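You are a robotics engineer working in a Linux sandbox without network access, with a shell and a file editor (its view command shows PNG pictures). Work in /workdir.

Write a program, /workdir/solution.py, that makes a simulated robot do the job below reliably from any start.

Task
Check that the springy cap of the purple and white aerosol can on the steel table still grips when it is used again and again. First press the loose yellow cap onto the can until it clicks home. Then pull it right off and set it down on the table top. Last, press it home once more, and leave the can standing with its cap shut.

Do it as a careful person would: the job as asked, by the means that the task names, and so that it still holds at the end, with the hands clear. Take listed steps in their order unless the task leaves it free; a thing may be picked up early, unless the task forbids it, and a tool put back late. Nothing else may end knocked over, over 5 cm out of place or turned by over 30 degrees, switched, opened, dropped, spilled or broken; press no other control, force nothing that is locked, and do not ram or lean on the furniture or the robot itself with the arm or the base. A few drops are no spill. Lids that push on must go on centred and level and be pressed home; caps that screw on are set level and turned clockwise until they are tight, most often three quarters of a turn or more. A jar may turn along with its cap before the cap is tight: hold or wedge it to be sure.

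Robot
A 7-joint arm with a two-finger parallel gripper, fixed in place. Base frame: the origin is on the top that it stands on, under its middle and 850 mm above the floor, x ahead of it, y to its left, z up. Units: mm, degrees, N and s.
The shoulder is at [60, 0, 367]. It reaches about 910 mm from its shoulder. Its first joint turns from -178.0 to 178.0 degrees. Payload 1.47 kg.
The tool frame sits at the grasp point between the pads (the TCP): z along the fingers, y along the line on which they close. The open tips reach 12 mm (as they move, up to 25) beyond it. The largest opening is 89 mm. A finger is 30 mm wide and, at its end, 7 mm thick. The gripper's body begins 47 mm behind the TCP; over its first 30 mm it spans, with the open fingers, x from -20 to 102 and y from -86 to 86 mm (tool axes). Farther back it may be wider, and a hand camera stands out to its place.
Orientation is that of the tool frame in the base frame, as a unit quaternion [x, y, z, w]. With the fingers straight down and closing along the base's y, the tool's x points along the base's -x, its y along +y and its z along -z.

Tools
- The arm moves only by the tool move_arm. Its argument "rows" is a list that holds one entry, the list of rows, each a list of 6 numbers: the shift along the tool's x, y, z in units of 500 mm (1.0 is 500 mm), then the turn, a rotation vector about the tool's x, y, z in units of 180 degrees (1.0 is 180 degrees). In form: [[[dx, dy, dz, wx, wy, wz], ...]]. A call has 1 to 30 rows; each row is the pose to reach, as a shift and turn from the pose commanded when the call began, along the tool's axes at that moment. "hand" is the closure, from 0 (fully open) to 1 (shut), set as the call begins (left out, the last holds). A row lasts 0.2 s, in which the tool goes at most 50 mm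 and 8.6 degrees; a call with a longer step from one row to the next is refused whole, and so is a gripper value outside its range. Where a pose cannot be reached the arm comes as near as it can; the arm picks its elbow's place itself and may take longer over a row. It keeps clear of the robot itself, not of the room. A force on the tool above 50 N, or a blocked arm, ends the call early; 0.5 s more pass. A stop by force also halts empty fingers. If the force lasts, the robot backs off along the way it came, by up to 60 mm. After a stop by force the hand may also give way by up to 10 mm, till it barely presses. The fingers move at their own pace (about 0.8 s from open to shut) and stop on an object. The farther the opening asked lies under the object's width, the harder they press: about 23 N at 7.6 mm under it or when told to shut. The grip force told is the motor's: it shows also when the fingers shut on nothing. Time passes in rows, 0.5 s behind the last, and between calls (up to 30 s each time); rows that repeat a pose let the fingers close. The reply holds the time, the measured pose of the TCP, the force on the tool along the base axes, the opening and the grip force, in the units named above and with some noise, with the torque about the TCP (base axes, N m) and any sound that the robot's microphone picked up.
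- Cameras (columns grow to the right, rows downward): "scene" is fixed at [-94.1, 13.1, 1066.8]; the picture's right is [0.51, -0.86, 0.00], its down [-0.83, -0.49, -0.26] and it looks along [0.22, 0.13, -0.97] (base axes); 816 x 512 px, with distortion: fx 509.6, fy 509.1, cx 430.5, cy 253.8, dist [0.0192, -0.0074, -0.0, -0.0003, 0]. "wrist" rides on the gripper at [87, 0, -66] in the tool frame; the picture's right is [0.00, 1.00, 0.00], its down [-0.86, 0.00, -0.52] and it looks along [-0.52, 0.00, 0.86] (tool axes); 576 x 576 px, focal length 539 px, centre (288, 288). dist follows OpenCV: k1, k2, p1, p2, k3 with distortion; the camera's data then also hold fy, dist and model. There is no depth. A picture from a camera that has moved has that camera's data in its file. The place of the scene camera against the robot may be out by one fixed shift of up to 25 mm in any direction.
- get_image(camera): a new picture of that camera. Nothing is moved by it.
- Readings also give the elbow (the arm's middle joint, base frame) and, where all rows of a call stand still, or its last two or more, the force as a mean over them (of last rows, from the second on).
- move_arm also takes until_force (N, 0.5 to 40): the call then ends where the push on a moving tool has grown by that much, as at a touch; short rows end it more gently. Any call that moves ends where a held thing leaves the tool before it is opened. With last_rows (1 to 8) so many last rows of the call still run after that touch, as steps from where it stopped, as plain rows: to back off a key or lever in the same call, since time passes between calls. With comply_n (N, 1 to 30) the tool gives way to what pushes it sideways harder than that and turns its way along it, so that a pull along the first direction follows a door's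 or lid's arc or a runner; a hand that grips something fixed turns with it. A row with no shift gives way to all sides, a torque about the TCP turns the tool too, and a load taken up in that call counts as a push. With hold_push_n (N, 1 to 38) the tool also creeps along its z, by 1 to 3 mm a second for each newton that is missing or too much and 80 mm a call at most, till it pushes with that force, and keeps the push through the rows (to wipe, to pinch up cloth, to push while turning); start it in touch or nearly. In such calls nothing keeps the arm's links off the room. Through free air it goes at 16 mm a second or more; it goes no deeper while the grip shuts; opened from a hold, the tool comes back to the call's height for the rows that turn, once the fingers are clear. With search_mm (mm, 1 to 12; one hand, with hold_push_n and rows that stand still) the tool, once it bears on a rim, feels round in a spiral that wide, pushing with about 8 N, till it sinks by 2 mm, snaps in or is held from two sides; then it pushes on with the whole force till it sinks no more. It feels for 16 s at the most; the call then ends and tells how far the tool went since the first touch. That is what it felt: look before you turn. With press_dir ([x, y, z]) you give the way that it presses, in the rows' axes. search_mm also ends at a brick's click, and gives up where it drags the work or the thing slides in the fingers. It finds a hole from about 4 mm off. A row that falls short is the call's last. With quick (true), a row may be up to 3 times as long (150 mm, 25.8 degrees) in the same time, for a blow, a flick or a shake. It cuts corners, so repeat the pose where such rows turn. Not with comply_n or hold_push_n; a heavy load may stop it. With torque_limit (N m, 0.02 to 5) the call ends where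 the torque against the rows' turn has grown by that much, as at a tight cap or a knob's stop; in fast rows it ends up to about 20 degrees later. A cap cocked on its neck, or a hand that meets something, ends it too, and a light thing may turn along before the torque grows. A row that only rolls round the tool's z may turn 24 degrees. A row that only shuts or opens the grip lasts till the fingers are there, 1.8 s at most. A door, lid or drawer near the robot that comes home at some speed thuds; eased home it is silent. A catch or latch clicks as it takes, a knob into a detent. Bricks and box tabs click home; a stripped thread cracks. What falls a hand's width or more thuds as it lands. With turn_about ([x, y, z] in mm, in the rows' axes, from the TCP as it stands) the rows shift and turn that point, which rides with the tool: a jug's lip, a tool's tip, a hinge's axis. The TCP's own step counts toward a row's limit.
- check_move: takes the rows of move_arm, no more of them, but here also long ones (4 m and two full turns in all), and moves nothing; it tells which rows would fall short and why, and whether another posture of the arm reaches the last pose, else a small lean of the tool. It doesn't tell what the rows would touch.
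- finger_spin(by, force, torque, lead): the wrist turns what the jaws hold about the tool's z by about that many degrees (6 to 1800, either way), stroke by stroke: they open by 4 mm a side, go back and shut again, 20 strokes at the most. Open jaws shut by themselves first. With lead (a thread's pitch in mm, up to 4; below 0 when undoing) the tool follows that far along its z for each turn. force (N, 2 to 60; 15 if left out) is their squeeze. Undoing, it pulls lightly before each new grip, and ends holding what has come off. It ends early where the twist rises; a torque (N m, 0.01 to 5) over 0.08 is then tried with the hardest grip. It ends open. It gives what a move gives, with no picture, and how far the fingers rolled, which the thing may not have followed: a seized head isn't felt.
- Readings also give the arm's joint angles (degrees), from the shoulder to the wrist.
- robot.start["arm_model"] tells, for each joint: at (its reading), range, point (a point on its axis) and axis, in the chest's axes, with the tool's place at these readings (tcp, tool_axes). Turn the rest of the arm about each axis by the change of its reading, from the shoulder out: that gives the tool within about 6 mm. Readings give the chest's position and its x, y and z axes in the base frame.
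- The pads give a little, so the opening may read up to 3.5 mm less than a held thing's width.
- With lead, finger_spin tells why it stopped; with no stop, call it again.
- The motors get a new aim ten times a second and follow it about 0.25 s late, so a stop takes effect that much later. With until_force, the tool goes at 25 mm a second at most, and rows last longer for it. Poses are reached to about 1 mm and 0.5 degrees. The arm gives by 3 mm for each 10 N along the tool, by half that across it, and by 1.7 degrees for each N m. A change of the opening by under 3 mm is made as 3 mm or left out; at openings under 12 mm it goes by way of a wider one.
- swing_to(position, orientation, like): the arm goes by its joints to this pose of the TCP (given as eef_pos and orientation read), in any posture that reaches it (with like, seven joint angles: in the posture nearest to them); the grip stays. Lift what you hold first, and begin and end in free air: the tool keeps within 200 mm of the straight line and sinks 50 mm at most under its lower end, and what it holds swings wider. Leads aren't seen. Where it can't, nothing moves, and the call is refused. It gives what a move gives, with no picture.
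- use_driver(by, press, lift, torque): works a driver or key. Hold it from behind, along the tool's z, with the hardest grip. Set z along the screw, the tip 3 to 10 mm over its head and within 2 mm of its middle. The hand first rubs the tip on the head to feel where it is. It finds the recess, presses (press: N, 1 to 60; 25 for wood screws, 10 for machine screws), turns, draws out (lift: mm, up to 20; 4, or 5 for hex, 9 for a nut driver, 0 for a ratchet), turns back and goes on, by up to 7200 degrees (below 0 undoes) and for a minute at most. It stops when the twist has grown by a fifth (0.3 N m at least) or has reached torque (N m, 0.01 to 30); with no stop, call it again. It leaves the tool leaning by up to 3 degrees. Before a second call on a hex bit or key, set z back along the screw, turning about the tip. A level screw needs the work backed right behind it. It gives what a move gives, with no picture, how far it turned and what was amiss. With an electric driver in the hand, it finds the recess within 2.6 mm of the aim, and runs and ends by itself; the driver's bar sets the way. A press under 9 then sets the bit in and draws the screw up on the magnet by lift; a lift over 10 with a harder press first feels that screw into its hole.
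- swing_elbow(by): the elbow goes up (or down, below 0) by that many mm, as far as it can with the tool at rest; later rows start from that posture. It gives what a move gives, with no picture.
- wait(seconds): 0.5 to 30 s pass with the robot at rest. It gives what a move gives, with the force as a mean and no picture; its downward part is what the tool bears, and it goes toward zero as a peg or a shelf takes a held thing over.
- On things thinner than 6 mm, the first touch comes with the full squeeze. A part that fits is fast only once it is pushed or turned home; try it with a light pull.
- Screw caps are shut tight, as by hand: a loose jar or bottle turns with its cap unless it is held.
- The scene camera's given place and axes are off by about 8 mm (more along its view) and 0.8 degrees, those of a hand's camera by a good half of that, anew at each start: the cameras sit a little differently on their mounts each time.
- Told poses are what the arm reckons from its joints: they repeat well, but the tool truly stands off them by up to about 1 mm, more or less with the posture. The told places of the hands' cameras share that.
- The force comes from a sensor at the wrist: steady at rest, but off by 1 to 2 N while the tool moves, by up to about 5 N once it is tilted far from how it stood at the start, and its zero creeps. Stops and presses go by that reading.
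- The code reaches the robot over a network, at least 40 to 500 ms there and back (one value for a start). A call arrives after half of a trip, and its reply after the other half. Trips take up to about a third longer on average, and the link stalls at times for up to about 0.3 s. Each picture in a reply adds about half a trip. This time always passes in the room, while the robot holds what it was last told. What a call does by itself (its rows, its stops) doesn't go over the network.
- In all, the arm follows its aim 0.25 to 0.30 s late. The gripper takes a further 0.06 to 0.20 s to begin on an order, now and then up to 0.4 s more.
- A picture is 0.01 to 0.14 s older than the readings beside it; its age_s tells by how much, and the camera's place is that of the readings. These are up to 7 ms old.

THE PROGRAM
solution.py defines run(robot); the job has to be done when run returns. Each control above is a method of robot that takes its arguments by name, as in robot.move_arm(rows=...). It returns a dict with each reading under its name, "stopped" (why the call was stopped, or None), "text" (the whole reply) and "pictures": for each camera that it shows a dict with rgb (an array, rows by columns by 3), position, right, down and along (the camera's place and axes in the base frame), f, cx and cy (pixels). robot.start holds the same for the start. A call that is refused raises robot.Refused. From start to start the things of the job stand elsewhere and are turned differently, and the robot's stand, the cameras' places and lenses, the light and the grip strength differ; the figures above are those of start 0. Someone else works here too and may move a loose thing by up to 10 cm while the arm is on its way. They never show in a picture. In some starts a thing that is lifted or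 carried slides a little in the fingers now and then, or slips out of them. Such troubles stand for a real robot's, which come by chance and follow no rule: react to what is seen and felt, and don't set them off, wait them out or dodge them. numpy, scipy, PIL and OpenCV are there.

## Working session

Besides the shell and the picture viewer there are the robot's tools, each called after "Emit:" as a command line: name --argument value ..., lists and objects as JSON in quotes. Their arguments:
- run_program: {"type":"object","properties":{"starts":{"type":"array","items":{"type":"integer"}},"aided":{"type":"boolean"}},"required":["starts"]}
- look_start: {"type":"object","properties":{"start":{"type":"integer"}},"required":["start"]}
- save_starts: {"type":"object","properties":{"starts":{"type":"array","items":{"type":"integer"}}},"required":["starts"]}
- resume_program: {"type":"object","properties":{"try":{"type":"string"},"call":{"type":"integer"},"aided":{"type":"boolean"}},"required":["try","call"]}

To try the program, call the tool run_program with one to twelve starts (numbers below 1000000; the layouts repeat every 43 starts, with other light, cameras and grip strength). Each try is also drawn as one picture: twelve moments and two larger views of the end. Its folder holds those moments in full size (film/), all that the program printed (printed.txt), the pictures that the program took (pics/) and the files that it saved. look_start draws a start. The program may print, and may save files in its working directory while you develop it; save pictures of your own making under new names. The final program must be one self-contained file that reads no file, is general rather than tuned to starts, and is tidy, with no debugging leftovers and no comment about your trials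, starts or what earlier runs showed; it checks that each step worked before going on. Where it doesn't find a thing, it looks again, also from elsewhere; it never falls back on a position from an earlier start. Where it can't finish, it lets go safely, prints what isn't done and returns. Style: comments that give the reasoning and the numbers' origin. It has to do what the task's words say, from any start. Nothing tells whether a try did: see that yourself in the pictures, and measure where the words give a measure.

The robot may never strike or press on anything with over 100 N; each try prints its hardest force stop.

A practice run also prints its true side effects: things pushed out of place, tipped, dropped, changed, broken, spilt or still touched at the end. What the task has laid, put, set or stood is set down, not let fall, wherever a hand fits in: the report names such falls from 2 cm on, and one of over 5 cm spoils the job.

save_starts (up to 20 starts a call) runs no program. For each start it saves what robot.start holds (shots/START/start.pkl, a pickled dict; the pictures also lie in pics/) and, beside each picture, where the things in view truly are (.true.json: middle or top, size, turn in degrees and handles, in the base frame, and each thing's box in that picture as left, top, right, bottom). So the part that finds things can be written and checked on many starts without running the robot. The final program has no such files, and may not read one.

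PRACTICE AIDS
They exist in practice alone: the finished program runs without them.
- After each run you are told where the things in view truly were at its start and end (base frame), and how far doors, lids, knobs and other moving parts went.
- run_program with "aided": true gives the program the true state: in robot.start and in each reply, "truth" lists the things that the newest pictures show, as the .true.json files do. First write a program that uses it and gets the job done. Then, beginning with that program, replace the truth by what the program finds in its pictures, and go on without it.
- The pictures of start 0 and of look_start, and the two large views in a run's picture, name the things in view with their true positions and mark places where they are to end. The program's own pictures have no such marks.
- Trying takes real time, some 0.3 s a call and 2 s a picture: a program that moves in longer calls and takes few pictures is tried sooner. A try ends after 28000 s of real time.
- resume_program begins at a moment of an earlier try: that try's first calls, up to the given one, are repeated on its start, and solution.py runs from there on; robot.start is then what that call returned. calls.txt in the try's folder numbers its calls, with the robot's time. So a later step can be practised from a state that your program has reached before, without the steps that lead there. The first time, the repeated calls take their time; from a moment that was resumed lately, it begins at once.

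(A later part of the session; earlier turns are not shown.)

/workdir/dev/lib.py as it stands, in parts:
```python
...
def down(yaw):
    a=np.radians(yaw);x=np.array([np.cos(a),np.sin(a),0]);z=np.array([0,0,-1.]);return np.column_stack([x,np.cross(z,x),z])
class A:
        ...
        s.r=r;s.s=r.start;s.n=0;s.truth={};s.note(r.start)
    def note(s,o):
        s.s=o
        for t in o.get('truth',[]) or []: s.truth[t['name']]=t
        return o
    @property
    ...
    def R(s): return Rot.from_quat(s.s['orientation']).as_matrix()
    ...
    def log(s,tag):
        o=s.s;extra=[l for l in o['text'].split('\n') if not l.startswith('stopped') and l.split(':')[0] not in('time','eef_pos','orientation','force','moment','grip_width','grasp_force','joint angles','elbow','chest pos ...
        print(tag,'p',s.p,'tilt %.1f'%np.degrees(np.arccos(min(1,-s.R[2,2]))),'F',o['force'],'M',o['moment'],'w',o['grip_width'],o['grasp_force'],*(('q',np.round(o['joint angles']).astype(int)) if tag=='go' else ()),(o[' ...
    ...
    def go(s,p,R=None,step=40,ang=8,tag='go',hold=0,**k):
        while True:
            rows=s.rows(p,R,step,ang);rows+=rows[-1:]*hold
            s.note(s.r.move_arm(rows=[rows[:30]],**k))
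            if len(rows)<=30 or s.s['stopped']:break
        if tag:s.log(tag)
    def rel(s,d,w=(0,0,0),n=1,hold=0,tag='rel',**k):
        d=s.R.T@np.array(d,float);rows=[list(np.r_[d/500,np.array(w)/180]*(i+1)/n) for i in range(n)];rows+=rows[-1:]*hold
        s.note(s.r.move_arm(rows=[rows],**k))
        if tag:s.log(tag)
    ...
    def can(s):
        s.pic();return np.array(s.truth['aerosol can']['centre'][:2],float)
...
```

Emit:
run_program --starts '[5,16,22,31,35]' --aided true

```text
start 5: the program crashed; ended at 63 s after 28 calls; force stops 0; side effects: tile foam can/cap is still touched; picture: runs/023_start5/film.png
truly, at the start (base frame, mm): aerosol can middle [225.0, -128.0, 115.0], turned 177.0 degrees; steel side table top [170.0, 47.0, 0.0], turned -90.0 degrees; white hand towel middle [448.0, 107.0, 272.0], its own corners [[447.0, 198.0, 73.0], [456.0, 13.0, 75.0], [458.0, 10.0, 107.0], [457.0, 198.0, 107.0]], 5% lying open; lid middle [280.0, 100.0, 30.0], turned -90.0 degrees; paper roll of the paper towel holder middle [420.0, 135.0, 826.0], turned to 0.0 degrees (shut 0.0, open 360.0); nail brush middle [400.0, 50.0, 15.0], turned -90.0 degrees
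truly, at the end (base frame, mm): aerosol can middle [224.0, -130.0, 115.0], turned -179.0 degrees; steel side table top [170.0, 47.0, 0.0], turned -90.0 degrees; lid middle [224.0, -130.0, 230.0], turned -146.0 degrees; white hand towel middle [448.0, 107.0, 272.0], its own corners [[447.0, 198.0, 73.0], [456.0, 13.0, 75.0], [458.0, 10.0, 107.0], [457.0, 198.0, 107.0]], 5% lying open; lever of the door to the golf den middle [345.0, -405.0, 92.0], turned to -0.0 degrees (shut 0.0, open 40.0); nail brush middle [400.0, 50.0, 15.0], turned -90.0 degrees
truly, parts that move: paper roll of the paper towel holder turns from 0 (shut) to 360 (open) degrees: 0 at the start, 0 to 0 on the way, 0 at the end; lever of the door to the golf den turns from 0 (shut) to 40 (open) degrees: -0 at the start, -0 to -0 on the way, -0 at the end
go p [280.1  99.5 330.6] tilt 0.4 F [0.0, 0.2, -0.1] M [-0.03, 0.01, 0.01] w 88.8 0.0 q [  46  -51  -17  155  -14   75 -136]  
go p [280.9 100.   41.5] tilt 0.2 F [-0.1, -0.1, 0.4] M [0.02, -0.01, 0.0] w 88.8 0.0 q [  21   16   13  170   35   -6 -176]  
hand p [280.7 100.3  42. ] tilt 0.3 F [-1.5, 0.3, 5.5] M [-0.08, 0.07, -0.05] w 57.6 18.1  
go p [ 225.7 -128.1  330.1] tilt 0.4 F [-0.2, -0.1, -0.1] M [0.02, -0.02, 0.0] w 57.2 17.7 q [   8  -68  -31  156  -28   89 -117]  
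    [('aerosol can', [225.0, -128.0, 115.0], 177.0, 0), ('lid', [226.0, -128.0, 318.0], -150.0, 0)]
press p [ 225.3 -130.6  235. ] tilt 0.2 F [-0.7, -0.4, 0.9] M [-0.02, 0.01, 0.0] w 64.3 20.8 stopped in row 18: the force on the tool chan ['heard: snap']
    [('aerosol can', [225.0, -129.0, 115.0], -179.0, 0), ('lid', [225.0, -129.0, 230.0], -146.0, 0)]
hand p [ 225.6 -129.3  235.2] tilt 0.2 F [-0.4, -0.1, 0.5] M [0.02, -0.06, 0.0] w 88.8 0.1  
hand p [ 224.6 -130.3  232.8] tilt 0.3 F [0.1, 0.3, 0.3] M [-0.04, -0.01, -0.01] w 64.3 21.4  
lift p [ 224.4 -131.   240.3] tilt 0.3 F [-0.1, -0.1, -5.3] M [0.01, -0.01, 0.0] w 64.3 20.8  
[-0.2, -0.09, -5.12]
wait p [ 224.4 -131.   240.3] tilt 0.3 F [-0.1, -0.2, -5.2] M [0.03, -0.01, 0.0] w 64.3 21.0  
down p [ 224.3 -130.5  233. ] tilt 0.4 F [0.3, 0.4, -3.0] M [-0.01, -0.01, 0.0] w 64.3 20.8  
fast p [ 224.  -130.3  282.1] tilt 0.3 F [-0.4, -0.1, -4.8] M [0.0, -0.07, -0.01] w 64.3 21.2  
down p [ 224.4 -130.3  232.9] tilt 0.3 F [0.2, 0.1, -2.8] M [0.02, 0.01, 0.0] w 64.3 20.8  
Traceback (most recent call last):
  File "solution.py", line 99, in run
    if a.seq([100,100]):a.tr();return
       ~~~~~^^^^^^^^^^^
  File "solution.py", line 49, in seq
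    v=s.R.T@np.array([0,0,1.]);s.note(s.r.move_arm(rows=[[[*(v*z/500),0,0,0] for z in zs]],**k));s.log(tag+str(zs));return 'pop' in s.s['text']
                                      ~~~~~~~~~~~~^^^^^^^^^^^^^^^^^^^^^^^^^^^^^^^^^^^^^^^^^^^^^
Refused: row 1 steps farther than a row can; nothing moved

start 16: the program crashed; ended at 68 s after 28 calls; force stops 0; side effects: tile foam can/cap is still touched; picture: runs/023_start16/film.png
truly, at the start (base frame, mm): aerosol can middle [200.0, -152.0, 115.0], turned 159.0 degrees; white hand towel middle [448.0, 57.0, 272.0], its own corners [[447.0, 148.0, 73.0], [456.0, -37.0, 75.0], [458.0, -40.0, 107.0], [457.0, 148.0, 107.0]], 5% lying open; lever of the door to the golf den middle [345.0, -455.0, 92.0], turned to -0.0 degrees (shut 0.0, open 40.0); nail brush middle [400.0, 0.0, 15.0], turned -90.0 degrees; lid middle [280.0, 50.0, 30.0], turned -90.0 degrees
truly, at the end (base frame, mm): aerosol can middle [200.0, -152.0, 115.0], turned 159.0 degrees; lid middle [200.0, -152.0, 230.0], turned -149.0 degrees; white hand towel middle [448.0, 57.0, 272.0], its own corners [[447.0, 148.0, 73.0], [456.0, -37.0, 75.0], [458.0, -40.0, 107.0], [457.0, 148.0, 107.0]], 5% lying open; nail brush middle [400.0, 0.0, 15.0], turned -90.0 degrees; lever of the door to the golf den middle [345.0, -455.0, 92.0], turned to -0.0 degrees (shut 0.0, open 40.0)
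truly, parts that move: lever of the door to the golf den turns from 0 (shut) to 40 (open) degrees: -0 at the start, -0 to -0 on the way, -0 at the end
go p [281.1  50.2 329.8] tilt 0.1 F [-0.1, 0.0, 0.3] M [0.0, -0.02, 0.0] w 88.9 0.2 q [-10 -55  18 156  15  78 134]  
go p [280.1  50.   42. ] tilt 0.4 F [-0.3, 0.0, 0.0] M [0.0, -0.04, 0.0] w 88.9 0.1 q [ 24  15 -20 173 -34  -9 175]  
hand p [280.3  50.2  42.9] tilt 0.3 F [0.0, 0.0, 5.6] M [0.06, 0.07, 0.0] w 56.5 23.8  
go p [ 200.3 -152.3  329.9] tilt 0.3 F [-0.1, -0.1, 0.0] M [0.02, -0.01, 0.0] w 56.2 23.2 q [-21 -62 -19 158 -17  82 170]  
    [('aerosol can', [200.0, -152.0, 115.0], 159.0, 0), ('lid', [200.0, -152.0, 317.0], -150.0, 0)]
press p [ 200.6 -153.   241.1] tilt 0.2 F [0.2, 0.3, -0.1] M [-0.11, -0.07, 0.01] w 64.8 27.5 stopped in row 16: the force on the tool chan ['heard: snap']
    [('aerosol can', [200.0, -152.0, 115.0], 159.0, 0), ('lid', [200.0, -153.0, 230.0], -149.0, 0)]
hand p [ 200.1 -152.   241.1] tilt 0.2 F [-0.2, 0.0, 0.1] M [0.01, -0.02, 0.0] w 88.9 0.0  
hand p [ 200.4 -152.4  232. ] tilt 0.2 F [0.4, -0.2, 0.3] M [0.02, 0.02, -0.01] w 64.8 27.9  
lift p [ 200.1 -151.6  240.1] tilt 0.3 F [-0.2, 0.0, -5.1] M [0.01, -0.02, 0.0] w 64.8 27.3  
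[-0.13, 0.04, -4.98]
wait p [ 200.1 -151.6  240.2] tilt 0.2 F [-0.2, 0.0, -5.0] M [0.0, -0.02, 0.0] w 64.8 27.5  
down p [ 200.  -151.6  232.6] tilt 0.2 F [0.0, 0.0, -4.7] M [-0.01, 0.0, 0.01] w 64.8 27.9  
fast p [ 199.6 -151.5  282.2] tilt 0.2 F [0.2, -0.6, -5.0] M [0.08, 0.03, 0.0] w 64.8 27.9  
down p [ 200.  -151.8  232.1] tilt 0.2 F [0.1, -0.4, -4.7] M [0.07, 0.02, 0.01] w 64.8 27.4  
Traceback (most recent call last):
  File "solution.py", line 99, in run
    if a.seq([100,100]):a.tr();return
       ~~~~~^^^^^^^^^^^
  File "solution.py", line 49, in seq
    v=s.R.T@np.array([0,0,1.]);s.note(s.r.move_arm(rows=[[[*(v*z/500),0,0,0] for z in zs]],**k));s.log(tag+str(zs));return 'pop' in s.s['text']
                                      ~~~~~~~~~~~~^^^^^^^^^^^^^^^^^^^^^^^^^^^^^^^^^^^^^^^^^^^^^
Refused: row 1 steps farther than a row can; nothing moved

start 22: the program crashed; ended at 63 s after 29 calls; force stops 0; side effects: tile foam can/cap is still touched; picture: runs/023_start22/film.png
truly, at the start (base frame, mm): aerosol can middle [277.0, -102.0, 115.0], turned -126.0 degrees; white hand towel middle [398.0, 107.0, 272.0], its own corners [[397.0, 198.0, 73.0], [406.0, 13.0, 75.0], [408.0, 10.0, 107.0], [407.0, 198.0, 107.0]], 5% lying open; lid middle [230.0, 100.0, 30.0], turned -90.0 degrees
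truly, at the end (base frame, mm): aerosol can middle [277.0, -103.0, 115.0], turned -127.0 degrees; lid middle [277.0, -103.0, 230.0], turned -2.0 degrees; white hand towel middle [398.0, 107.0, 272.0], its own corners [[397.0, 198.0, 73.0], [406.0, 13.0, 75.0], [408.0, 10.0, 107.0], [407.0, 198.0, 107.0]], 5% lying open; nail brush middle [350.0, 50.0, 15.0], turned -90.0 degrees; lever of the door to the golf den middle [295.0, -405.0, 92.0], turned to -0.0 degrees (shut 0.0, open 40.0)
truly, parts that move: lever of the door to the golf den turns from 0 (shut) to 40 (open) degrees: -0 at the start, -0 to -0 on the way, -0 at the end
go p [230.  100.4 330.6] tilt 0.2 F [0.1, -0.3, -0.2] M [0.04, 0.02, -0.01] w 89.0 0.0 q [ 16 -62  11 160   9  82 -16]  
go p [230.7 100.1  42.2] tilt 0.2 F [-0.1, -0.1, -0.1] M [0.02, -0.01, 0.0] w 89.0 0.1 q [ 106  -51 -114  170 -106   48   57]  
hand p [230.6 100.5  43.6] tilt 0.3 F [0.0, -1.0, 4.9] M [0.05, 0.0, 0.0] w 56.0 25.0  
go p [ 277.4 -101.1  330.5] tilt 0.3 F [0.3, 0.0, -0.3] M [0.01, 0.05, -0.01] w 56.0 24.7 q [  70 -101  -42  147  -53  124  -81]  
    [('aerosol can', [277.0, -102.0, 115.0], -126.0, 0), ('lid', [278.0, -102.0, 317.0], -1.0, 1)]
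press p [ 277.2 -101.9  241.5] tilt 0.2 F [-0.7, 0.7, 0.2] M [0.04, 0.08, 0.0] w 65.3 28.2 stopped in row 15: the force on the tool chan ['heard: snap']
    [('aerosol can', [277.0, -102.0, 115.0], -126.0, 0), ('lid', [278.0, -103.0, 230.0], -1.0, 0)]
hand p [ 277.2 -101.9  241.5] tilt 0.2 F [0.0, -0.1, 0.0] M [0.01, 0.0, -0.01] w 89.0 0.0  
hand p [ 277.6 -102.5  232.3] tilt 0.6 F [-0.3, 0.6, 2.8] M [-0.01, 0.05, 0.0] w 64.6 27.7  
lift p [ 277.7 -102.3  239.6] tilt 0.6 F [0.1, 0.0, -5.2] M [0.01, 0.02, 0.0] w 64.6 27.8  
[0.1, 0.0, -5.09]
wait p [ 277.7 -102.2  239.6] tilt 0.6 F [0.3, 0.1, -5.3] M [0.0, 0.05, 0.0] w 64.6 27.1  
down p [ 277.1 -102.5  233. ] tilt 0.7 F [0.5, -0.6, -0.9] M [-0.09, 0.02, 0.0] w 64.6 27.4  
fast p [ 277.6 -102.4  282.2] tilt 0.3 F [0.1, 0.1, -5.1] M [0.0, 0.02, 0.0] w 64.6 27.2  
down p [ 277.4 -102.9  232.9] tilt 0.4 F [0.3, 0.3, -2.9] M [-0.06, 0.02, 0.0] w 64.6 26.4  
Traceback (most recent call last):
  File "solution.py", line 99, in run
    if a.seq([100,100]):a.tr();return
       ~~~~~^^^^^^^^^^^
  File "solution.py", line 49, in seq
    v=s.R.T@np.array([0,0,1.]);s.note(s.r.move_arm(rows=[[[*(v*z/500),0,0,0] for z in zs]],**k));s.log(tag+str(zs));return 'pop' in s.s['text']
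                                      ~~~~~~~~~~~~^^^^^^^^^^^^^^^^^^^^^^^^^^^^^^^^^^^^^^^^^^^^^
Refused: row 1 steps farther than a row can; nothing moved

start 31: the program crashed; ended at 67 s after 28 calls; force stops 0; side effects: tile foam can/cap is still touched; picture: runs/023_start31/film.png
truly, at the start (base frame, mm): aerosol can middle [266.0, 249.0, 115.0], turned 111.0 degrees; white hand towel middle [205.0, 428.0, 272.0], its own corners [[140.0, 492.0, 73.0], [277.0, 367.0, 75.0], [281.0, 366.0, 107.0], [147.0, 499.0, 107.0]], 5% lying open; lever of the door to the golf den middle [496.0, -7.0, 92.0], turned to -0.0 degrees (shut 0.0, open 40.0); nail brush middle [212.0, 354.0, 15.0], turned -45.0 degrees; lid middle [92.0, 304.0, 30.0], turned -45.0 degrees
truly, at the end (base frame, mm): aerosol can middle [265.0, 249.0, 115.0], turned 111.0 degrees; lid middle [265.0, 249.0, 230.0], turned 46.0 degrees; white hand towel middle [205.0, 428.0, 272.0], its own corners [[140.0, 492.0, 73.0], [277.0, 367.0, 75.0], [281.0, 366.0, 107.0], [147.0, 499.0, 107.0]], 5% lying open; nail brush middle [212.0, 354.0, 15.0], turned -45.0 degrees; lever of the door to the golf den middle [496.0, -7.0, 92.0], turned to -0.0 degrees (shut 0.0, open 40.0)
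truly, parts that move: lever of the door to the golf den turns from 0 (shut) to 40 (open) degrees: -0 at the start, -0 to -0 on the way, -0 at the end
go p [ 92.5 304.1 329.5] tilt 0.2 F [0.0, 0.1, 0.0] M [-0.01, 0.0, 0.0] w 88.8 0.0 q [ 54 -37  25 146  16  69 -50]  
go p [ 92.6 303.5  41.8] tilt 0.2 F [0.1, 0.0, 0.1] M [0.0, 0.01, -0.01] w 88.8 0.0 q [ 65  20   9 157 -41   5  -4]  
hand p [ 92.  304.2  42.8] tilt 0.2 F [0.1, -0.1, 0.5] M [0.05, -0.01, 0.0] w 56.8 24.5  
go p [266.4 249.2 330.4] tilt 0.0 F [0.1, 0.3, 0.0] M [-0.04, 0.01, -0.01] w 56.0 25.3 q [  54  -29   -3  144   -2   66 -148]  
    [('aerosol can', [266.0, 249.0, 115.0], 111.0, 0), ('lid', [266.0, 249.0, 285.0], 46.0, 0)]
press p [267.  249.9 228.1] tilt 0.3 F [2.6, -0.5, 18.1] M [-0.03, -0.01, 0.03] w 64.3 27.7  
    [('aerosol can', [265.0, 249.0, 115.0], 111.0, 0), ('lid', [265.0, 249.0, 230.0], 46.0, 0)]
hand p [267.  249.8 228.2] tilt 0.3 F [0.1, -0.2, 0.0] M [0.04, 0.01, -0.01] w 88.4 0.1  
hand p [264.9 249.3 232. ] tilt 0.6 F [-0.1, -0.6, 0.0] M [0.04, -0.04, -0.01] w 64.3 28.2  
lift p [264.6 249.  239.7] tilt 0.5 F [0.0, -0.3, -5.2] M [0.05, 0.01, 0.0] w 64.3 27.7  
[0.1, -0.05, -5.06]
wait p [264.6 249.  239.7] tilt 0.6 F [-0.1, 0.1, -5.0] M [-0.01, 0.0, 0.0] w 64.3 27.7  
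down p [264.2 249.2 232. ] tilt 0.5 F [0.3, -0.1, -4.4] M [0.03, 0.03, 0.0] w 64.3 28.1  
fast p [264.8 249.  281.8] tilt 0.5 F [-0.1, -0.1, -5.0] M [0.03, -0.01, 0.0] w 64.3 27.9  
down p [264.8 248.6 232.1] tilt 0.5 F [-0.1, 0.0, -4.6] M [0.04, -0.04, 0.0] w 64.3 28.0  
Traceback (most recent call last):
  File "solution.py", line 99, in run
    if a.seq([100,100]):a.tr();return
       ~~~~~^^^^^^^^^^^
  File "solution.py", line 49, in seq
    v=s.R.T@np.array([0,0,1.]);s.note(s.r.move_arm(rows=[[[*(v*z/500),0,0,0] for z in zs]],**k));s.log(tag+str(zs));return 'pop' in s.s['text']
                                      ~~~~~~~~~~~~^^^^^^^^^^^^^^^^^^^^^^^^^^^^^^^^^^^^^^^^^^^^^
Refused: row 1 steps farther than a row can; nothing moved

start 35: the program did not end by itself; ended at 26096 s after 23723 calls; force stops 0; side effects: tile foam can/cap is still touched; picture: runs/023_start35/film.png
truly, at the start (base frame, mm): aerosol can middle [78.0, -189.0, 115.0], turned -157.0 degrees; white hand towel middle [428.0, -205.0, 272.0], its own corners [[492.0, -140.0, 73.0], [367.0, -277.0, 75.0], [366.0, -281.0, 106.0], [500.0, -147.0, 107.0]], 5% lying open; nail brush middle [354.0, -212.0, 15.0], turned -135.0 degrees; lid middle [304.0, -92.0, 30.0], turned -135.0 degrees
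truly, at the end (base frame, mm): aerosol can middle [78.0, -189.0, 115.0], turned -157.0 degrees; steel side table top [189.0, -52.0, 0.0], turned -135.0 degrees; lid middle [183.0, -180.0, 316.0], turned 180.0 degrees; white hand towel middle [428.0, -205.0, 272.0], its own corners [[492.0, -140.0, 73.0], [367.0, -277.0, 75.0], [366.0, -281.0, 106.0], [500.0, -147.0, 107.0]], 5% lying open; nail brush middle [354.0, -212.0, 15.0], turned -135.0 degrees; lever of the door to the golf den middle [-7.0, -496.0, 92.0], turned to -0.0 degrees (shut 0.0, open 40.0)
truly, parts that move: lever of the door to the golf den turns from 0 (shut) to 40 (open) degrees: -0 at the start, -0 to -0 on the way, -0 at the end
go p [305.1 -93.  330.4] tilt 0.2 F [-0.1, -0.1, 0.3] M [0.02, -0.01, -0.01] w 88.7 0.2 q [-24 -43   2 152   2  71 148]  
go p [304.4 -92.4  42. ] tilt 0.2 F [0.0, 0.3, 0.1] M [-0.06, 0.01, 0.0] w 88.7 0.1 q [-21  16  -2 168  -6  -4 154]  
hand p [304.4 -92.   42.8] tilt 0.5 F [0.7, 0.9, 3.6] M [-0.07, 0.04, 0.0] w 57.6 18.7  
go p [ 183.1 -179.5  329.3] tilt 0.0 F [0.1, 0.1, 0.2] M [-0.02, 0.02, 0.0] w 57.1 18.2 q [-21 -61 -25 157 -22  83 175]  ["out of reach, approached as far as the arm can: row 1 (row 1: the arm would meet the robot's body; short by 26.0 mm and 7.0 degrees)"]
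    [('aerosol can', [78.0, -189.0, 115.0], -157.0, 0), ('lid', [184.0, -180.0, 316.0], -174.0, 0)]
```

```bash
cd /workdir; du -sh runs/023_start35; rm -f runs/023_start35/calls.txt; cat runs/023_start16/calls.txt | cut -c1-150 | tail -12; cat runs/023_start5/calls.txt | cut -c1-100 | tail -12
```

```text
8.3M	runs/023_start35
16 29.2 s move_arm
17 29.5 s get_image
18 32.0 s move_arm
19 32.4 s get_image
20 34.1 s move_arm
21 35.6 s move_arm
22 38.1 s move_arm
23 40.4 s move_arm
24 61.3 s wait
25 63.4 s move_arm
26 65.0 s move_arm
27 67.1 s move_arm
16 26.4 s move_arm
17 26.7 s get_image
18 29.0 s move_arm
19 29.2 s get_image
20 30.8 s move_arm
21 32.1 s move_arm
22 34.4 s move_arm
23 36.6 s move_arm
24 57.3 s wait
25 59.3 s move_arm
26 60.7 s move_arm
27 62.7 s move_arm
```

```bash
cd /workdir; for r in 008 009 010 011 012 013 014 015 016; do echo == $r $(wc -l < runs/${r}_start28/printed.txt); grep -B3 -h "pop" runs/${r}_start28/printed.txt | sed 's/"joints allow[^"]*"//; s/stopped in row.*chan//' | cut -c1-170 | head -34; done
```

```text
== 008 33
hand p [285.7 162.3 220.8] tilt 0.3 F [-0.5, -1.3, 3.0] M [0.03, 0.05, 0.01] w 68.0 27.8  
rel p [284.8 162.4 389.4] tilt 0.3 F [0.0, -0.4, -5.0] M [0.07, -0.01, 0.0] w 66.8 23.8  
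    [('aerosol can', [283.0, 162.0, 283.0], -104.0, 1), ('lid', [284.0, 163.0, 398.0], -45.0, 1)]
shake50 p [285.7 162.6 390.4] tilt 0.3 F [0.1, -0.2, 0.0] M [0.06, 0.01, 0.0] w 66.0 26.9  ['heard: pop, thud']
== 009 36
seq[20, 0, 20, 0, 20, 20] p [285.5 161.3 260.8] tilt 0.5 F [0.1, -0.3, -4.7] M [0.04, 0.02, 0.01] w 65.6 27.9  
seq[35, 0, 35, 0, 35, 35] p [285.3 162.  274.8] tilt 0.1 F [0.0, -0.3, -5.0] M [0.06, 0.0, 0.0] w 65.6 28.0  
seq[50, 50, 50] p [285.5 162.5 289.3] tilt 0.0 F [0.2, -0.4, -4.9] M [0.07, 0.04, 0.0] w 65.6 27.5  
seq[50, 0, 50, 0, 50, 50] p [286.2 162.1 290. ] tilt 0.1 F [0.3, -0.1, -0.2] M [0.02, 0.04, 0.0] w 65.6 27.3  ['heard: pop']
--
seq[35, 0, 35, 0, 35, 35] p [282.1 160.1 264.8] tilt 0.3 F [0.0, -0.5, -4.8] M [0.08, -0.01, 0.0] w 65.6 27.9  
seq[50, 50, 50] p [282.8 160.  279.5] tilt 0.3 F [0.0, -0.7, -5.0] M [0.11, 0.0, 0.0] w 65.6 28.0  
seq[50, 0, 50, 0, 50, 50] p [283.1 160.2 279.5] tilt 0.4 F [-0.2, -0.3, -4.9] M [0.06, -0.02, 0.0] w 65.6 27.4  
seq[100, 100, 100] p [282.6 161.1 330.3] tilt 0.2 F [-0.3, -0.9, 0.0] M [0.15, -0.03, 0.0] w 65.6 27.8  ['heard: pop']
== 010 39
pre p [288.3 163.9 239.9] tilt 0.2 F [-1.6, -1.5, 5.2] M [-0.02, 0.15, 0.01] w 65.2 27.4  
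seq[50, 50, 50] p [287.  163.6 285.7] tilt 0.0 F [0.1, -0.3, -4.7] M [0.06, -0.01, 0.0] w 65.2 27.5  
pre p [289.2 165.2 240. ] tilt 0.2 F [-1.7, -1.3, 6.1] M [-0.03, 0.17, 0.04] w 65.2 28.0  
seq[100, 100, 100] p [287.4 164.1 335.3] tilt 0.0 F [0.5, -0.2, 0.0] M [0.04, 0.08, 0.0] w 65.2 28.2  ['heard: pop']
== 011 9
12 [-20, 60, 60] [(1.4, '-'), (1.4, '-'), (1.4, '-'), (1.5, '-')]
12 [-20, 80, 80] [(1.4, '-'), (1.4, '-'), (1.3, '-'), (1.4, '-')]
nosnap p [258.3 147.2 234.5] tilt 0.1 F [0.6, -1.9, 8.0] M [0.05, -0.1, 0.01] w 64.4 28.3  
18 [-35, 45, 45] [(1.5, '-'), (1.4, '-'), (1.4, '-'), (1.4, ' pop', [-8.0, -6.0], 0)]
== 012 28
== 013 31
go p [199.9 264.8 230.6] tilt 0.2 F [0.0, -0.3, -5.0] M [0.06, 0.01, 0.01] w 65.2 27.3 q [  65  -26   -3  158   -2   47 -116]  
go p [ 94.8 254.5 228.7] tilt 0.4 F [0.1, 0.1, -4.9] M [0.0, 0.02, 0.0] w 65.2 26.8 q [  75  -37    7  166    6   51 -103]  
    [('aerosol can', [95.0, 254.0, 119.0], -105.0, 0), ('lid', [95.0, 255.0, 234.0], -46.0, 0)]
touch p [ 95.5 245.8 229.8] tilt 0.4 F [0.0, 0.6, 0.3] M [0.09, -0.01, 0.01] w 65.2 27.2 g ['heard: pop']
== 014 53
hand p [286.2 162.1 239. ] tilt 0.4 F [0.1, -0.1, 0.2] M [0.02, 0.02, 0.01] w 88.4 0.0  
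hand p [286.1 162.1 224.4] tilt 0.4 F [-0.1, -0.1, 0.1] M [0.0, 0.01, 0.0] w 65.2 27.8  
near p [ 94.8 254.5 228.7] tilt 0.4 F [0.1, 0.1, -4.9] M [0.0, 0.02, 0.0] w 65.2 26.8  
touch p [ 95.3 243.7 229.9] tilt 0.7 F [0.2, 0.7, 0.2] M [0.09, 0.05, 0.01] w 65.2 27.7 g ['heard: pop']
--
push p [ 95.2 245.1 233. ] tilt 0.3 F [0.5, 0.8, -4.8] M [0.24, -0.06, 0.02] w 64.4 25.5  
push p [ 95.2 243.4 233.6] tilt 0.2 F [-0.1, 2.5, -4.6] M [0.46, -0.02, 0.0] w 64.4 25.7  
push p [ 95.3 241.9 233.6] tilt 0.6 F [0.4, 4.3, -5.6] M [0.69, -0.08, 0.01] w 64.4 26.2  
push p [ 95.1 238.9 235.8] tilt 0.3 F [0.0, 2.3, 0.5] M [0.21, 0.0, 0.01] w 64.4 25.5  ['heard: pop']
== 015 10
0.06974593972121115
go p [290.6  35.6  55.1] tilt 4.0 F [-0.1, -0.1, -5.0] M [0.06, 0.03, 0.0] w 65.2 27.2 q [ 30  10 -15 175   6  -7 -36]  
touch p [275.8  49.5  56. ] tilt 4.0 F [0.6, -1.2, -4.4] M [0.04, 0.02, 0.02] w 65.2 27.7  
pull p [273.9  52.4  56.9] tilt 4.0 F [0.1, -0.2, 0.0] M [0.03, 0.01, 0.01] w 65.2 27.9  ['heard: pop, thud']
pop p [273.9  52.4  56.9] tilt 4.0 F [0.1, -0.2, 0.0] M [0.03, 0.01, 0.01] w 65.2 27.9  ['heard: pop, thud']
== 016 9
    [('aerosol can', [289.0, 34.0, -58.0], 119.0, 0), ('lid', [290.0, 35.0, 57.0], 179.0, 0)]
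0.06974593972121115
go p [291.   35.2  54.6] tilt 4.0 F [0.0, -0.2, -5.0] M [0.07, 0.03, 0.0] w 65.2 27.2 q [ 30  11 -15 175   6  -7 -36]  
touch p [276.2  49.9  56. ] tilt 4.1 F [0.2, 0.1, -0.1] M [0.0, 0.03, 0.0] w 65.2 27.8  ['heard: pop, thud']
pop p [276.2  49.9  56. ] tilt 4.1 F [0.2, 0.1, -0.1] M [0.0, 0.03, 0.0] w 65.2 27.8  ['heard: pop, thud']
```

```bash
cd /workdir; cat runs/015_start28/printed.txt | cut -c1-200; tail -18 runs/015_start28/calls.txt; echo; tail -18 runs/021_start28/calls.txt; ls runs/021_start28; cat runs/014_start28/printed.txt | cut -c1-130
```

```text
hand p [286.2 162.1 239. ] tilt 0.4 F [0.1, -0.1, 0.2] M [0.02, 0.02, 0.01] w 88.4 0.0  
hand p [286.5 162.3 227.9] tilt 0.4 F [0.0, -0.5, 0.3] M [0.06, 0.01, 0.0] w 65.2 27.8  
go p [291.5  35.5 243.2] tilt 0.3 F [0.2, -0.2, -4.6] M [0.04, 0.0, 0.0] w 65.2 27.9 q [ 10 -46  -2 168  -1  57 -36]  
go p [289.3  34.6  54.8] tilt 0.2 F [-0.1, -0.4, -4.7] M [0.07, -0.01, 0.01] w 65.2 27.1 q [ 10   9  -1 174  -1  -4 -35]  
    [('aerosol can', [289.0, 34.0, -58.0], 119.0, 0), ('lid', [290.0, 35.0, 57.0], 179.0, 0)]
0.06974593972121115
go p [290.6  35.6  55.1] tilt 4.0 F [-0.1, -0.1, -5.0] M [0.06, 0.03, 0.0] w 65.2 27.2 q [ 30  10 -15 175   6  -7 -36]  
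touch p [275.8  49.5  56. ] tilt 4.0 F [0.6, -1.2, -4.4] M [0.04, 0.02, 0.02] w 65.2 27.7 stopped in row 12: the force on the tool chan 
pull p [273.9  52.4  56.9] tilt 4.0 F [0.1, -0.2, 0.0] M [0.03, 0.01, 0.01] w 65.2 27.9  ['heard: pop, thud']
pop p [273.9  52.4  56.9] tilt 4.0 F [0.1, -0.2, 0.0] M [0.03, 0.01, 0.01] w 65.2 27.9  ['heard: pop, thud']
26 32.1 s move_arm
27 33.3 s move_arm
28 34.6 s move_arm
29 37.0 s move_arm
30 37.1 s get_image
31 38.8 s move_arm
32 40.0 s move_arm
33 42.4 s move_arm
34 44.3 s move_arm
35 49.7 s move_arm
36 53.2 s move_arm
37 53.2 s get_image
38 54.3 s move_arm
39 57.4 s move_arm
40 58.7 s move_arm
41 59.9 s move_arm
42 61.2 s move_arm
43 62.4 s move_arm

34 44.3 s move_arm
35 49.7 s move_arm
36 53.2 s move_arm
37 53.2 s get_image
38 54.3 s move_arm
39 57.4 s move_arm
40 58.7 s move_arm
41 59.9 s move_arm
42 61.2 s move_arm
43 62.4 s move_arm
44 63.6 s move_arm
45 64.8 s move_arm
46 66.1 s move_arm
47 67.3 s move_arm
48 68.5 s move_arm
49 69.8 s move_arm
50 71.0 s move_arm
51 72.2 s move_arm
calls.txt
film
film.png
printed.txt
solution.py
hand p [286.2 162.1 239. ] tilt 0.4 F [0.1, -0.1, 0.2] M [0.02, 0.02, 0.01] w 88.4 0.0  
hand p [286.1 162.1 224.4] tilt 0.4 F [-0.1, -0.1, 0.1] M [0.0, 0.01, 0.0] w 65.2 27.8  
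near p [ 94.8 254.5 228.7] tilt 0.4 F [0.1, 0.1, -4.9] M [0.0, 0.02, 0.0] w 65.2 26.8  
touch p [ 95.3 243.7 229.9] tilt 0.7 F [0.2, 0.7, 0.2] M [0.09, 0.05, 0.01] w 65.2 27.7 stopped in row 8: the force on the tool ch
    [('aerosol can', [96.0, 247.0, 116.0], -105.0, 1), ('lid', [95.0, 244.0, 235.0], -46.0, 1)]
repress p [ 96.2 248.3 224.4] tilt 0.0 F [0.0, -1.1, 1.3] M [0.06, 0.01, -0.01] w 65.2 27.7 stopped in row 15: the force on the to
near p [ 95.2 255.7 228.2] tilt 0.0 F [-0.2, -0.4, -5.0] M [0.07, -0.02, 0.0] w 65.2 27.6  
touch p [ 94.8 245.7 228.8] tilt 0.2 F [0.0, 0.6, -5.1] M [0.19, 0.0, 0.0] w 65.2 27.1 stopped in row 7: the force on the tool cha
push p [ 95.  243.6 229.7] tilt 0.8 F [-0.2, 2.8, -5.0] M [0.38, 0.03, 0.0] w 65.2 27.6  
push p [ 95.2 242.4 230.3] tilt 1.3 F [-0.2, 4.2, -5.5] M [0.55, 0.03, 0.0] w 65.2 28.3  
push p [ 95.2 240.9 230.6] tilt 1.5 F [0.6, 5.5, -4.9] M [0.7, -0.01, 0.02] w 65.2 27.9  
push p [ 95.4 238.5 231. ] tilt 2.1 F [0.8, 6.8, -6.6] M [1.0, -0.08, 0.03] w 65.2 28.3  
push p [ 95.5 236.8 231.7] tilt 2.4 F [0.7, 8.0, -6.7] M [1.2, -0.09, 0.03] w 65.2 28.3  
push p [ 95.4 235.3 232.3] tilt 2.7 F [1.5, 9.4, -6.4] M [1.27, -0.17, 0.06] w 65.6 28.1  
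push p [ 95.4 233.2 232.5] tilt 3.3 F [1.7, 10.8, -7.2] M [1.53, -0.18, 0.06] w 65.6 28.1  
push p [ 95.4 230.9 233.3] tilt 3.1 F [1.7, 10.7, -5.6] M [1.45, -0.19, 0.06] w 66.4 27.8  
push p [ 95.8 229.1 233.8] tilt 3.4 F [1.6, 11.3, -5.1] M [1.49, -0.16, 0.04] w 66.8 28.3  
push p [ 95.5 226.5 234.3] tilt 3.6 F [2.1, 12.0, -5.8] M [1.64, -0.21, 0.05] w 67.2 28.1  
pull p [ 95.6 225.9 234.7] tilt 3.4 F [1.9, 11.4, -6.9] M [1.6, -0.21, 0.05] w 67.6 28.7  
pull p [ 95.5 225.8 234.9] tilt 3.3 F [2.0, 11.2, -8.8] M [1.56, -0.19, 0.05] w 67.6 28.1  
pull p [ 95.5 225.  235.7] tilt 3.1 F [2.0, 11.0, -9.5] M [1.54, -0.16, 0.04] w 68.0 28.0  
pull p [ 95.9 225.2 237.3] tilt 2.9 F [1.0, 10.2, -9.3] M [1.48, -0.14, 0.02] w 68.0 27.9  
back p [ 94.  250.  234.1] tilt 2.8 F [0.2, 0.0, -5.1] M [0.13, 0.01, 0.01] w 65.2 26.7  
near p [ 94.9 255.4 230. ] tilt 0.6 F [-0.4, -0.7, -2.9] M [0.01, 0.16, -0.02] w 64.8 25.8  
touch p [ 95.  253.8 229.8] tilt 0.6 F [-0.3, -0.7, -2.9] M [-0.08, 0.08, -0.01] w 64.8 26.5 stopped in row 3: the force on the to
push p [ 95.  251.8 230. ] tilt 0.3 F [0.0, 0.4, 0.1] M [0.16, 0.06, -0.01] w 64.8 26.8  
push p [ 94.7 249.8 230.2] tilt 0.3 F [-0.1, 1.5, 0.0] M [0.31, 0.02, 0.0] w 64.8 26.6  
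push p [ 94.8 247.1 230.1] tilt 0.2 F [0.1, 1.0, -0.1] M [0.2, 0.11, -0.01] w 64.8 25.9  
push p [ 94.8 244.8 229.8] tilt 0.2 F [-0.3, 1.2, -0.1] M [0.22, 0.11, 0.0] w 64.8 26.3  
push p [ 94.9 242.8 230. ] tilt 0.3 F [-0.1, 2.8, -0.8] M [0.36, 0.01, 0.0] w 64.8 25.6  
push p [ 94.9 241.  230.4] tilt 0.7 F [-0.4, 4.1, -0.1] M [0.32, 0.02, -0.01] w 64.8 25.8  
push p [ 94.9 239.7 230.7] tilt 1.2 F [0.2, 6.3, -2.0] M [0.77, -0.02, 0.02] w 64.8 26.3  
push p [ 94.9 238.  231. ] tilt 1.7 F [0.6, 7.4, -2.1] M [0.96, 0.01, 0.01] w 64.8 26.5  
push p [ 95.1 235.9 231.3] tilt 2.3 F [0.4, 9.6, -3.7] M [1.28, -0.04, 0.01] w 64.8 26.2  
push p [ 95.2 234.5 231.3] tilt 2.7 F [0.3, 10.7, -4.6] M [1.47, 0.0, 0.01] w 64.8 26.3  
push p [ 95.5 232.2 231.8] tilt 3.2 F [0.3, 12.2, -5.4] M [1.71, 0.0, 0.01] w 65.2 27.1  
push p [ 95.3 230.6 232.3] tilt 3.4 F [0.8, 13.2, -4.6] M [1.79, -0.09, 0.02] w 65.2 27.7  
pull p [ 95.5 229.9 232.4] tilt 3.3 F [0.5, 12.7, -6.1] M [1.81, -0.04, 0.01] w 65.6 27.9  
pull p [ 95.3 229.1 233. ] tilt 2.9 F [1.5, 11.4, -7.8] M [1.67, -0.15, 0.03] w 66.0 27.7  
pull p [ 95.7 228.6 233.3] tilt 2.9 F [1.2, 11.2, -9.8] M [1.67, -0.11, 0.02] w 66.4 27.4  
pull p [ 95.2 228.4 234.7] tilt 2.8 F [1.3, 10.9, -9.8] M [1.64, -0.2, 0.03] w 66.4 27.1  
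back p [ 94.9 251.1 233.4] tilt 2.8 F [0.1, -0.6, -4.7] M [0.12, -0.02, 0.01] w 64.8 26.3  
near p [ 95.2 255.6 232.6] tilt 0.9 F [-0.4, -3.6, 5.2] M [-0.34, -0.04, 0.0] w 64.4 26.4  
touch p [ 94.9 254.4 232.6] tilt 0.7 F [0.1, -0.6, -4.9] M [0.1, 0.02, -0.01] w 64.4 25.8 stopped in row 3: the force on the tool 
push p [ 95.4 251.8 232.6] tilt 0.6 F [-0.1, -0.2, -3.8] M [0.1, 0.01, 0.01] w 64.4 25.3  
push p [ 94.9 249.6 232.9] tilt 0.7 F [-0.2, -0.4, -4.9] M [0.08, -0.03, 0.0] w 64.4 26.1  
push p [ 95.4 246.9 232.4] tilt 0.7 F [0.1, -0.4, -4.8] M [0.08, 0.02, 0.01] w 64.4 26.1  
push p [ 95.2 245.1 233. ] tilt 0.3 F [0.5, 0.8, -4.8] M [0.24, -0.06, 0.02] w 64.4 25.5  
push p [ 95.2 243.4 233.6] tilt 0.2 F [-0.1, 2.5, -4.6] M [0.46, -0.02, 0.0] w 64.4 25.7  
push p [ 95.3 241.9 233.6] tilt 0.6 F [0.4, 4.3, -5.6] M [0.69, -0.08, 0.01] w 64.4 26.2  
push p [ 95.1 238.9 235.8] tilt 0.3 F [0.0, 2.3, 0.5] M [0.21, 0.0, 0.01] w 64.4 25.5  ['heard: pop']
    [('aerosol can', [96.0, 244.0, 116.0], -110.0, 3), ('lid', [96.0, 239.0, 233.0], -51.0, 0)]
repress p [ 95.9 247.1 232. ] tilt 0.2 F [-0.2, -1.1, -3.4] M [0.03, -0.01, 0.0] w 64.4 25.8 stopped in row 12: the force on the t
```

```bash
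cd /workdir; python - <<'EOF'
s=open('dev/lib.py').read()
s=s.replace("""    def note(s,o):
        s.s=o
""","""    def note(s,o):
        s.s=o;s.n+=1
        if s.n>900:raise RuntimeError('too many calls')
""")
s=s.replace("        while True:\n","        for _ in range(5):\n")
open('dev/lib.py','w').write(s)
EOF
cat > dev/e3.py <<'EOF'
def run(robot):
    a=A(robot);a.log('s')
    inw=np.array([-1,1,0])/2**.5
    def ax():
        f=np.array(a.s.get('mean force',a.s['force']));z=a.R[:,2];t=f@z
        return 'T %.1f N %.1f'%(t,np.linalg.norm(f-t*z))
    for i in range(12):
        a.rel(inw*1+a.R[:,2]*.4,hold=3,tag=None);print('push',a.p,ax(),a.s['moment'],'pop' in a.s['text'])
        if 'pop' in a.s['text']:return
        if np.hypot(*a.s['force'][:2])>14:break
    for i in range(60):
        a.rel(-a.R[:,2]*.2,hold=3,tag=None);print('pull',a.p,ax(),a.s['moment'],'pop' in a.s['text'])
        if 'pop' in a.s['text']:return
EOF
cat dev/lib.py dev/pre.py dev/e3.py > solution.py
```

```text
(no output)
```

Emit:
resume_program --try "015_start28" --call 39 --aided true

```text
start 28: the program ran to its end; ended at 62 s after 3 calls; force stops 0; side effects: tile foam can tipped; tile foam can on the floor; tile foam can was pushed out of place; tile foam can/cap is still touched; picture: runs/024_start28/film.png
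truly, at the start (base frame, mm): aerosol can middle [286.0, 162.0, 115.0], turned -105.0 degrees; white hand towel middle [205.0, 428.0, 272.0], its own corners [[140.0, 492.0, 73.0], [277.0, 367.0, 75.0], [281.0, 366.0, 107.0], [147.0, 499.0, 107.0]], 5% lying open; lid middle [92.0, 304.0, 30.0], turned -45.0 degrees
truly, at the end (base frame, mm): aerosol can middle [165.0, 132.0, -817.0], turned 53.0 degrees; lid middle [274.0, 52.0, 57.0], turned 179.0 degrees; nail brush middle [212.0, 354.0, 15.0], turned -45.0 degrees; white hand towel middle [205.0, 428.0, 272.0], its own corners [[140.0, 492.0, 73.0], [277.0, 367.0, 75.0], [281.0, 366.0, 107.0], [147.0, 499.0, 107.0]], 5% lying open
s p [276.   49.5  56. ] tilt 4.0 F [0.6, -1.2, -4.4] M [0.04, 0.02, 0.02] w 65.2 27.9 stopped in row 12: the force on the tool chan 
push [276.2  50.   55. ] T 4.2 N 2.6 [-0.05, -0.03, 0.02] False
push [276.4  50.2  54.2] T 3.5 N 4.7 [-0.1, -0.09, 0.04] False
push [274.   51.5  55. ] T 0.1 N 0.3 [0.08, 0.01, 0.0] True
```

```bash
cd /workdir; cat >> dev/pre.py <<'EOF'
def rows_(a,pts,R0=None,**k):
    # pts: list of (dx,dy,dz[,roll]) in base axes
    R=a.R if R0 is None else R0
    rows=[[*(R.T@np.array(q[:3],float)/500),0,0,(q[3] if len(q)>3 else 0)/180] for q in pts]
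    a.note(a.r.move_arm(rows=[rows],**k));return 'pop' in a.s['text']
def regrip(a,R,z=226):
    a.note(a.r.move_arm(rows=[[[0]*6]*3],hand=0));c=a.can()
    a.go([*c,z],R,hold=2,tag=None);a.note(a.r.move_arm(rows=[[[0]*6]*4],hand=1));return c
def repress(a,R,z=226):
    a.go([*a.p[:2],max(a.p[2],262)],R,hold=1,tag=None);c=a.can();t=a.truth['aerosol can']['tilt']
    if t>3:raise RuntimeError('tipped')
    off=np.array(a.truth['lid']['centre'])-a.p
    a.go([*(c-off[:2]),230-off[2]+10],R,hold=1,tag=None);a.go([*(c-off[:2]),230-off[2]-10],R,step=2,until_force=16,tag=None)
    if 'snap' not in a.s['text']:a.log('nosnap')
    return regrip(a,R,z)
EOF
cat > dev/e3.py <<'EOF'
def run(robot):
    a=A(robot);R=down(180);regrip(a,R)
    a.go([286,162,236],R,tag=None);a.go([200,265,236],R,tag=None);Y=245.5
    lin=lambda p,q,n:[tuple(np.array(p)+(np.array(q)-np.array(p))*(i+1)/n) for i in range(n)]
    O=(0,0,0,0)
    V={'slow':lin(O,(0,-8,0,0),12),'mid':lin(O,(0,-8,0,0),2),'fast':lin(O,(0,-9,0,0),1),
       'up':lin(O,(0,-8,0,0),3)+lin((0,-8,0,0),(0,-8,12,0),8),
       'down':lin(O,(0,-8,8,0),3)+lin((0,-8,8,0),(0,-8,0,0),8),
       'tang':lin(O,(0,-8,0,0),3)+lin((0,-8,0,0),(-20,-8,0,0),8),
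       'roll':lin(O,(0,-8,0,0),3)+lin((0,-8,0,0),(0,-8,0,20),8)}
    res={k:[] for k in V}
    for rep in range(6):
        for k,v in V.items():
            a.go([95,Y+6,230],R,hold=2,tag=None)
            p=rows_(a,v);res[k].append('POP' if p else '%.1f/%.1f'%(a.s['force'][1],-a.s['force'][2]))
            if p:repress(a,R);a.rel([0,0,4],tag=None)
    for k in V:print(k,res[k])
EOF
cat dev/lib.py dev/pre.py dev/e3.py > solution.py
```

```text
(no output)
```

Emit:
resume_program --try "005_start28" --call 27 --aided true

```text
start 28: the program ran to its end; ended at 260 s after 144 calls; force stops 0; side effects: tile foam can was pushed out of place; tile foam can/cap is still touched; picture: runs/025_start28/film.png
truly, at the start (base frame, mm): aerosol can middle [286.0, 162.0, 115.0], turned -105.0 degrees; white hand towel middle [205.0, 428.0, 272.0], its own corners [[140.0, 492.0, 73.0], [277.0, 367.0, 75.0], [281.0, 366.0, 107.0], [147.0, 499.0, 107.0]], 5% lying open; lid middle [92.0, 304.0, 30.0], turned -45.0 degrees
truly, at the end (base frame, mm): aerosol can middle [94.0, 246.0, 116.0], turned -113.0 degrees; lid middle [94.0, 243.0, 233.0], turned -69.0 degrees; white hand towel middle [205.0, 428.0, 272.0], its own corners [[140.0, 492.0, 73.0], [277.0, 367.0, 75.0], [281.0, 366.0, 107.0], [147.0, 499.0, 107.0]], 5% lying open; nail brush middle [212.0, 354.0, 15.0], turned -45.0 degrees
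slow ['1.4/4.0', 'POP', '0.4/-0.3', '0.5/-0.0', '0.6/0.4', '0.2/0.2']
mid ['2.4/4.9', 'POP', '0.0/-0.2', '0.3/-0.0', '0.4/-0.0', '0.4/-0.0']
fast ['3.6/4.3', '1.2/-0.3', '0.3/-0.1', '0.3/-0.2', '1.0/0.1', '0.4/-0.1']
up ['POP', '-0.5/0.3', '-0.6/-0.2', '-0.4/-0.0', '-0.5/0.2', '-0.6/0.1']
down ['POP', '0.6/-4.5', '0.5/-4.7', '0.1/-4.8', '0.4/-5.1', '0.5/-5.6']
tang ['POP', '0.2/-5.0', '-0.1/-5.2', '-0.2/-5.3', '-0.2/-5.4', '-0.1/-6.1']
roll ['POP', '0.0/0.2', '1.0/-3.4', '0.9/-2.4', '0.9/-2.9', '0.9/-2.8']
```

```bash
cd /workdir; python - <<'EOF'
s=open('dev/lib.py').read()
s=s.replace("""s.s=o;s.n+=1
""","""s.s=o;s.n+=1
        if 'pop' in o.get('text',''):s.off=True
        if 'snap' in o.get('text',''):s.off=False
""").replace("s.n=0;","s.n=0;s.off=False;")
open('dev/lib.py','w').write(s)
EOF
cat > dev/e3.py <<'EOF'
def run(robot):
    a=A(robot);R=down(180);regrip(a,R)
    a.go([286,162,236],R,tag=None);a.go([200,265,236],R,tag=None);Y=245.5
    lin=lambda p,q,n:[tuple(np.array(p)+(np.array(q)-np.array(p))*(i+1)/n) for i in range(n)]
    O=(0,0,0,0)
    V={'slow':lin(O,(0,-8,0,0),12),'mid':lin(O,(0,-8,0,0),2),'fast':lin(O,(0,-9,0,0),1),
       'up':lin(O,(0,-8,0,0),3)+lin((0,-8,0,0),(0,-8,12,0),8),
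       'down':lin(O,(0,-8,8,0),3)+lin((0,-8,8,0),(0,-8,0,0),8),
       'tang':lin(O,(0,-8,0,0),3)+lin((0,-8,0,0),(-20,-8,0,0),8),
       'roll':lin(O,(0,-8,0,0),3)+lin((0,-8,0,0),(0,-8,0,20),8)}
    res={k:[] for k in V}
    for rep in range(6):
        for k,v in V.items():
            a.go([95,Y+6,230],R,hold=2,tag=None)
            if a.off:res[k].append('pre')
            else:
                p=rows_(a,v);res[k].append('POP' if p else '%.1f/%.1f'%(a.s['force'][1],-a.s['force'][2]))
            for _ in range(4):
                if not a.off:break
                repress(a,R);a.rel([0,6,0],n=2,tag=None)
                if a.off:res[k].append('drag');continue
                a.rel([0,0,4],tag=None)
                if a.off:res[k].append('lift')
    for k in V:print(k,res[k])
EOF
cat dev/lib.py dev/pre.py dev/e3.py > solution.py
```

```text
(no output)
```

Emit:
resume_program --try "005_start28" --call 27 --aided true

```text
start 28: the program ran to its end; ended at 500 s after 350 calls; force stops 0; side effects: tile foam can was pushed out of place; tile foam can/cap is still touched; picture: runs/026_start28/film.png
truly, at the start (base frame, mm): aerosol can middle [286.0, 162.0, 115.0], turned -105.0 degrees; white hand towel middle [205.0, 428.0, 272.0], its own corners [[140.0, 492.0, 73.0], [277.0, 367.0, 75.0], [281.0, 366.0, 107.0], [147.0, 499.0, 107.0]], 5% lying open; lid middle [92.0, 304.0, 30.0], turned -45.0 degrees
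truly, at the end (base frame, mm): aerosol can middle [95.0, 254.0, 118.0], turned -103.0 degrees; lid middle [95.0, 254.0, 233.0], turned -52.0 degrees; white hand towel middle [205.0, 428.0, 272.0], its own corners [[140.0, 492.0, 73.0], [277.0, 367.0, 75.0], [281.0, 366.0, 107.0], [147.0, 499.0, 107.0]], 5% lying open; nail brush middle [212.0, 354.0, 15.0], turned -45.0 degrees
slow ['1.2/4.5', 'POP', '0.5/4.5', 'POP', '1.0/5.4', '0.3/5.3']
mid ['2.3/4.4', '0.2/4.8', '0.9/4.5', 'POP', 'POP', 'POP']
fast ['3.7/5.9', '0.8/4.6', 'POP', 'POP', 'POP', '0.7/5.4']
up ['POP', 'POP', 'POP', 'POP', '0.0/5.1', 'POP']
down ['1.9/4.0', 'POP', '0.6/4.4', '2.4/3.6', 'POP', '1.3/4.5']
tang ['POP', '0.7/5.1', 'POP', 'POP', 'POP', 'POP']
roll ['POP', 'POP', 'POP', 'POP', 'POP', 'POP']
```

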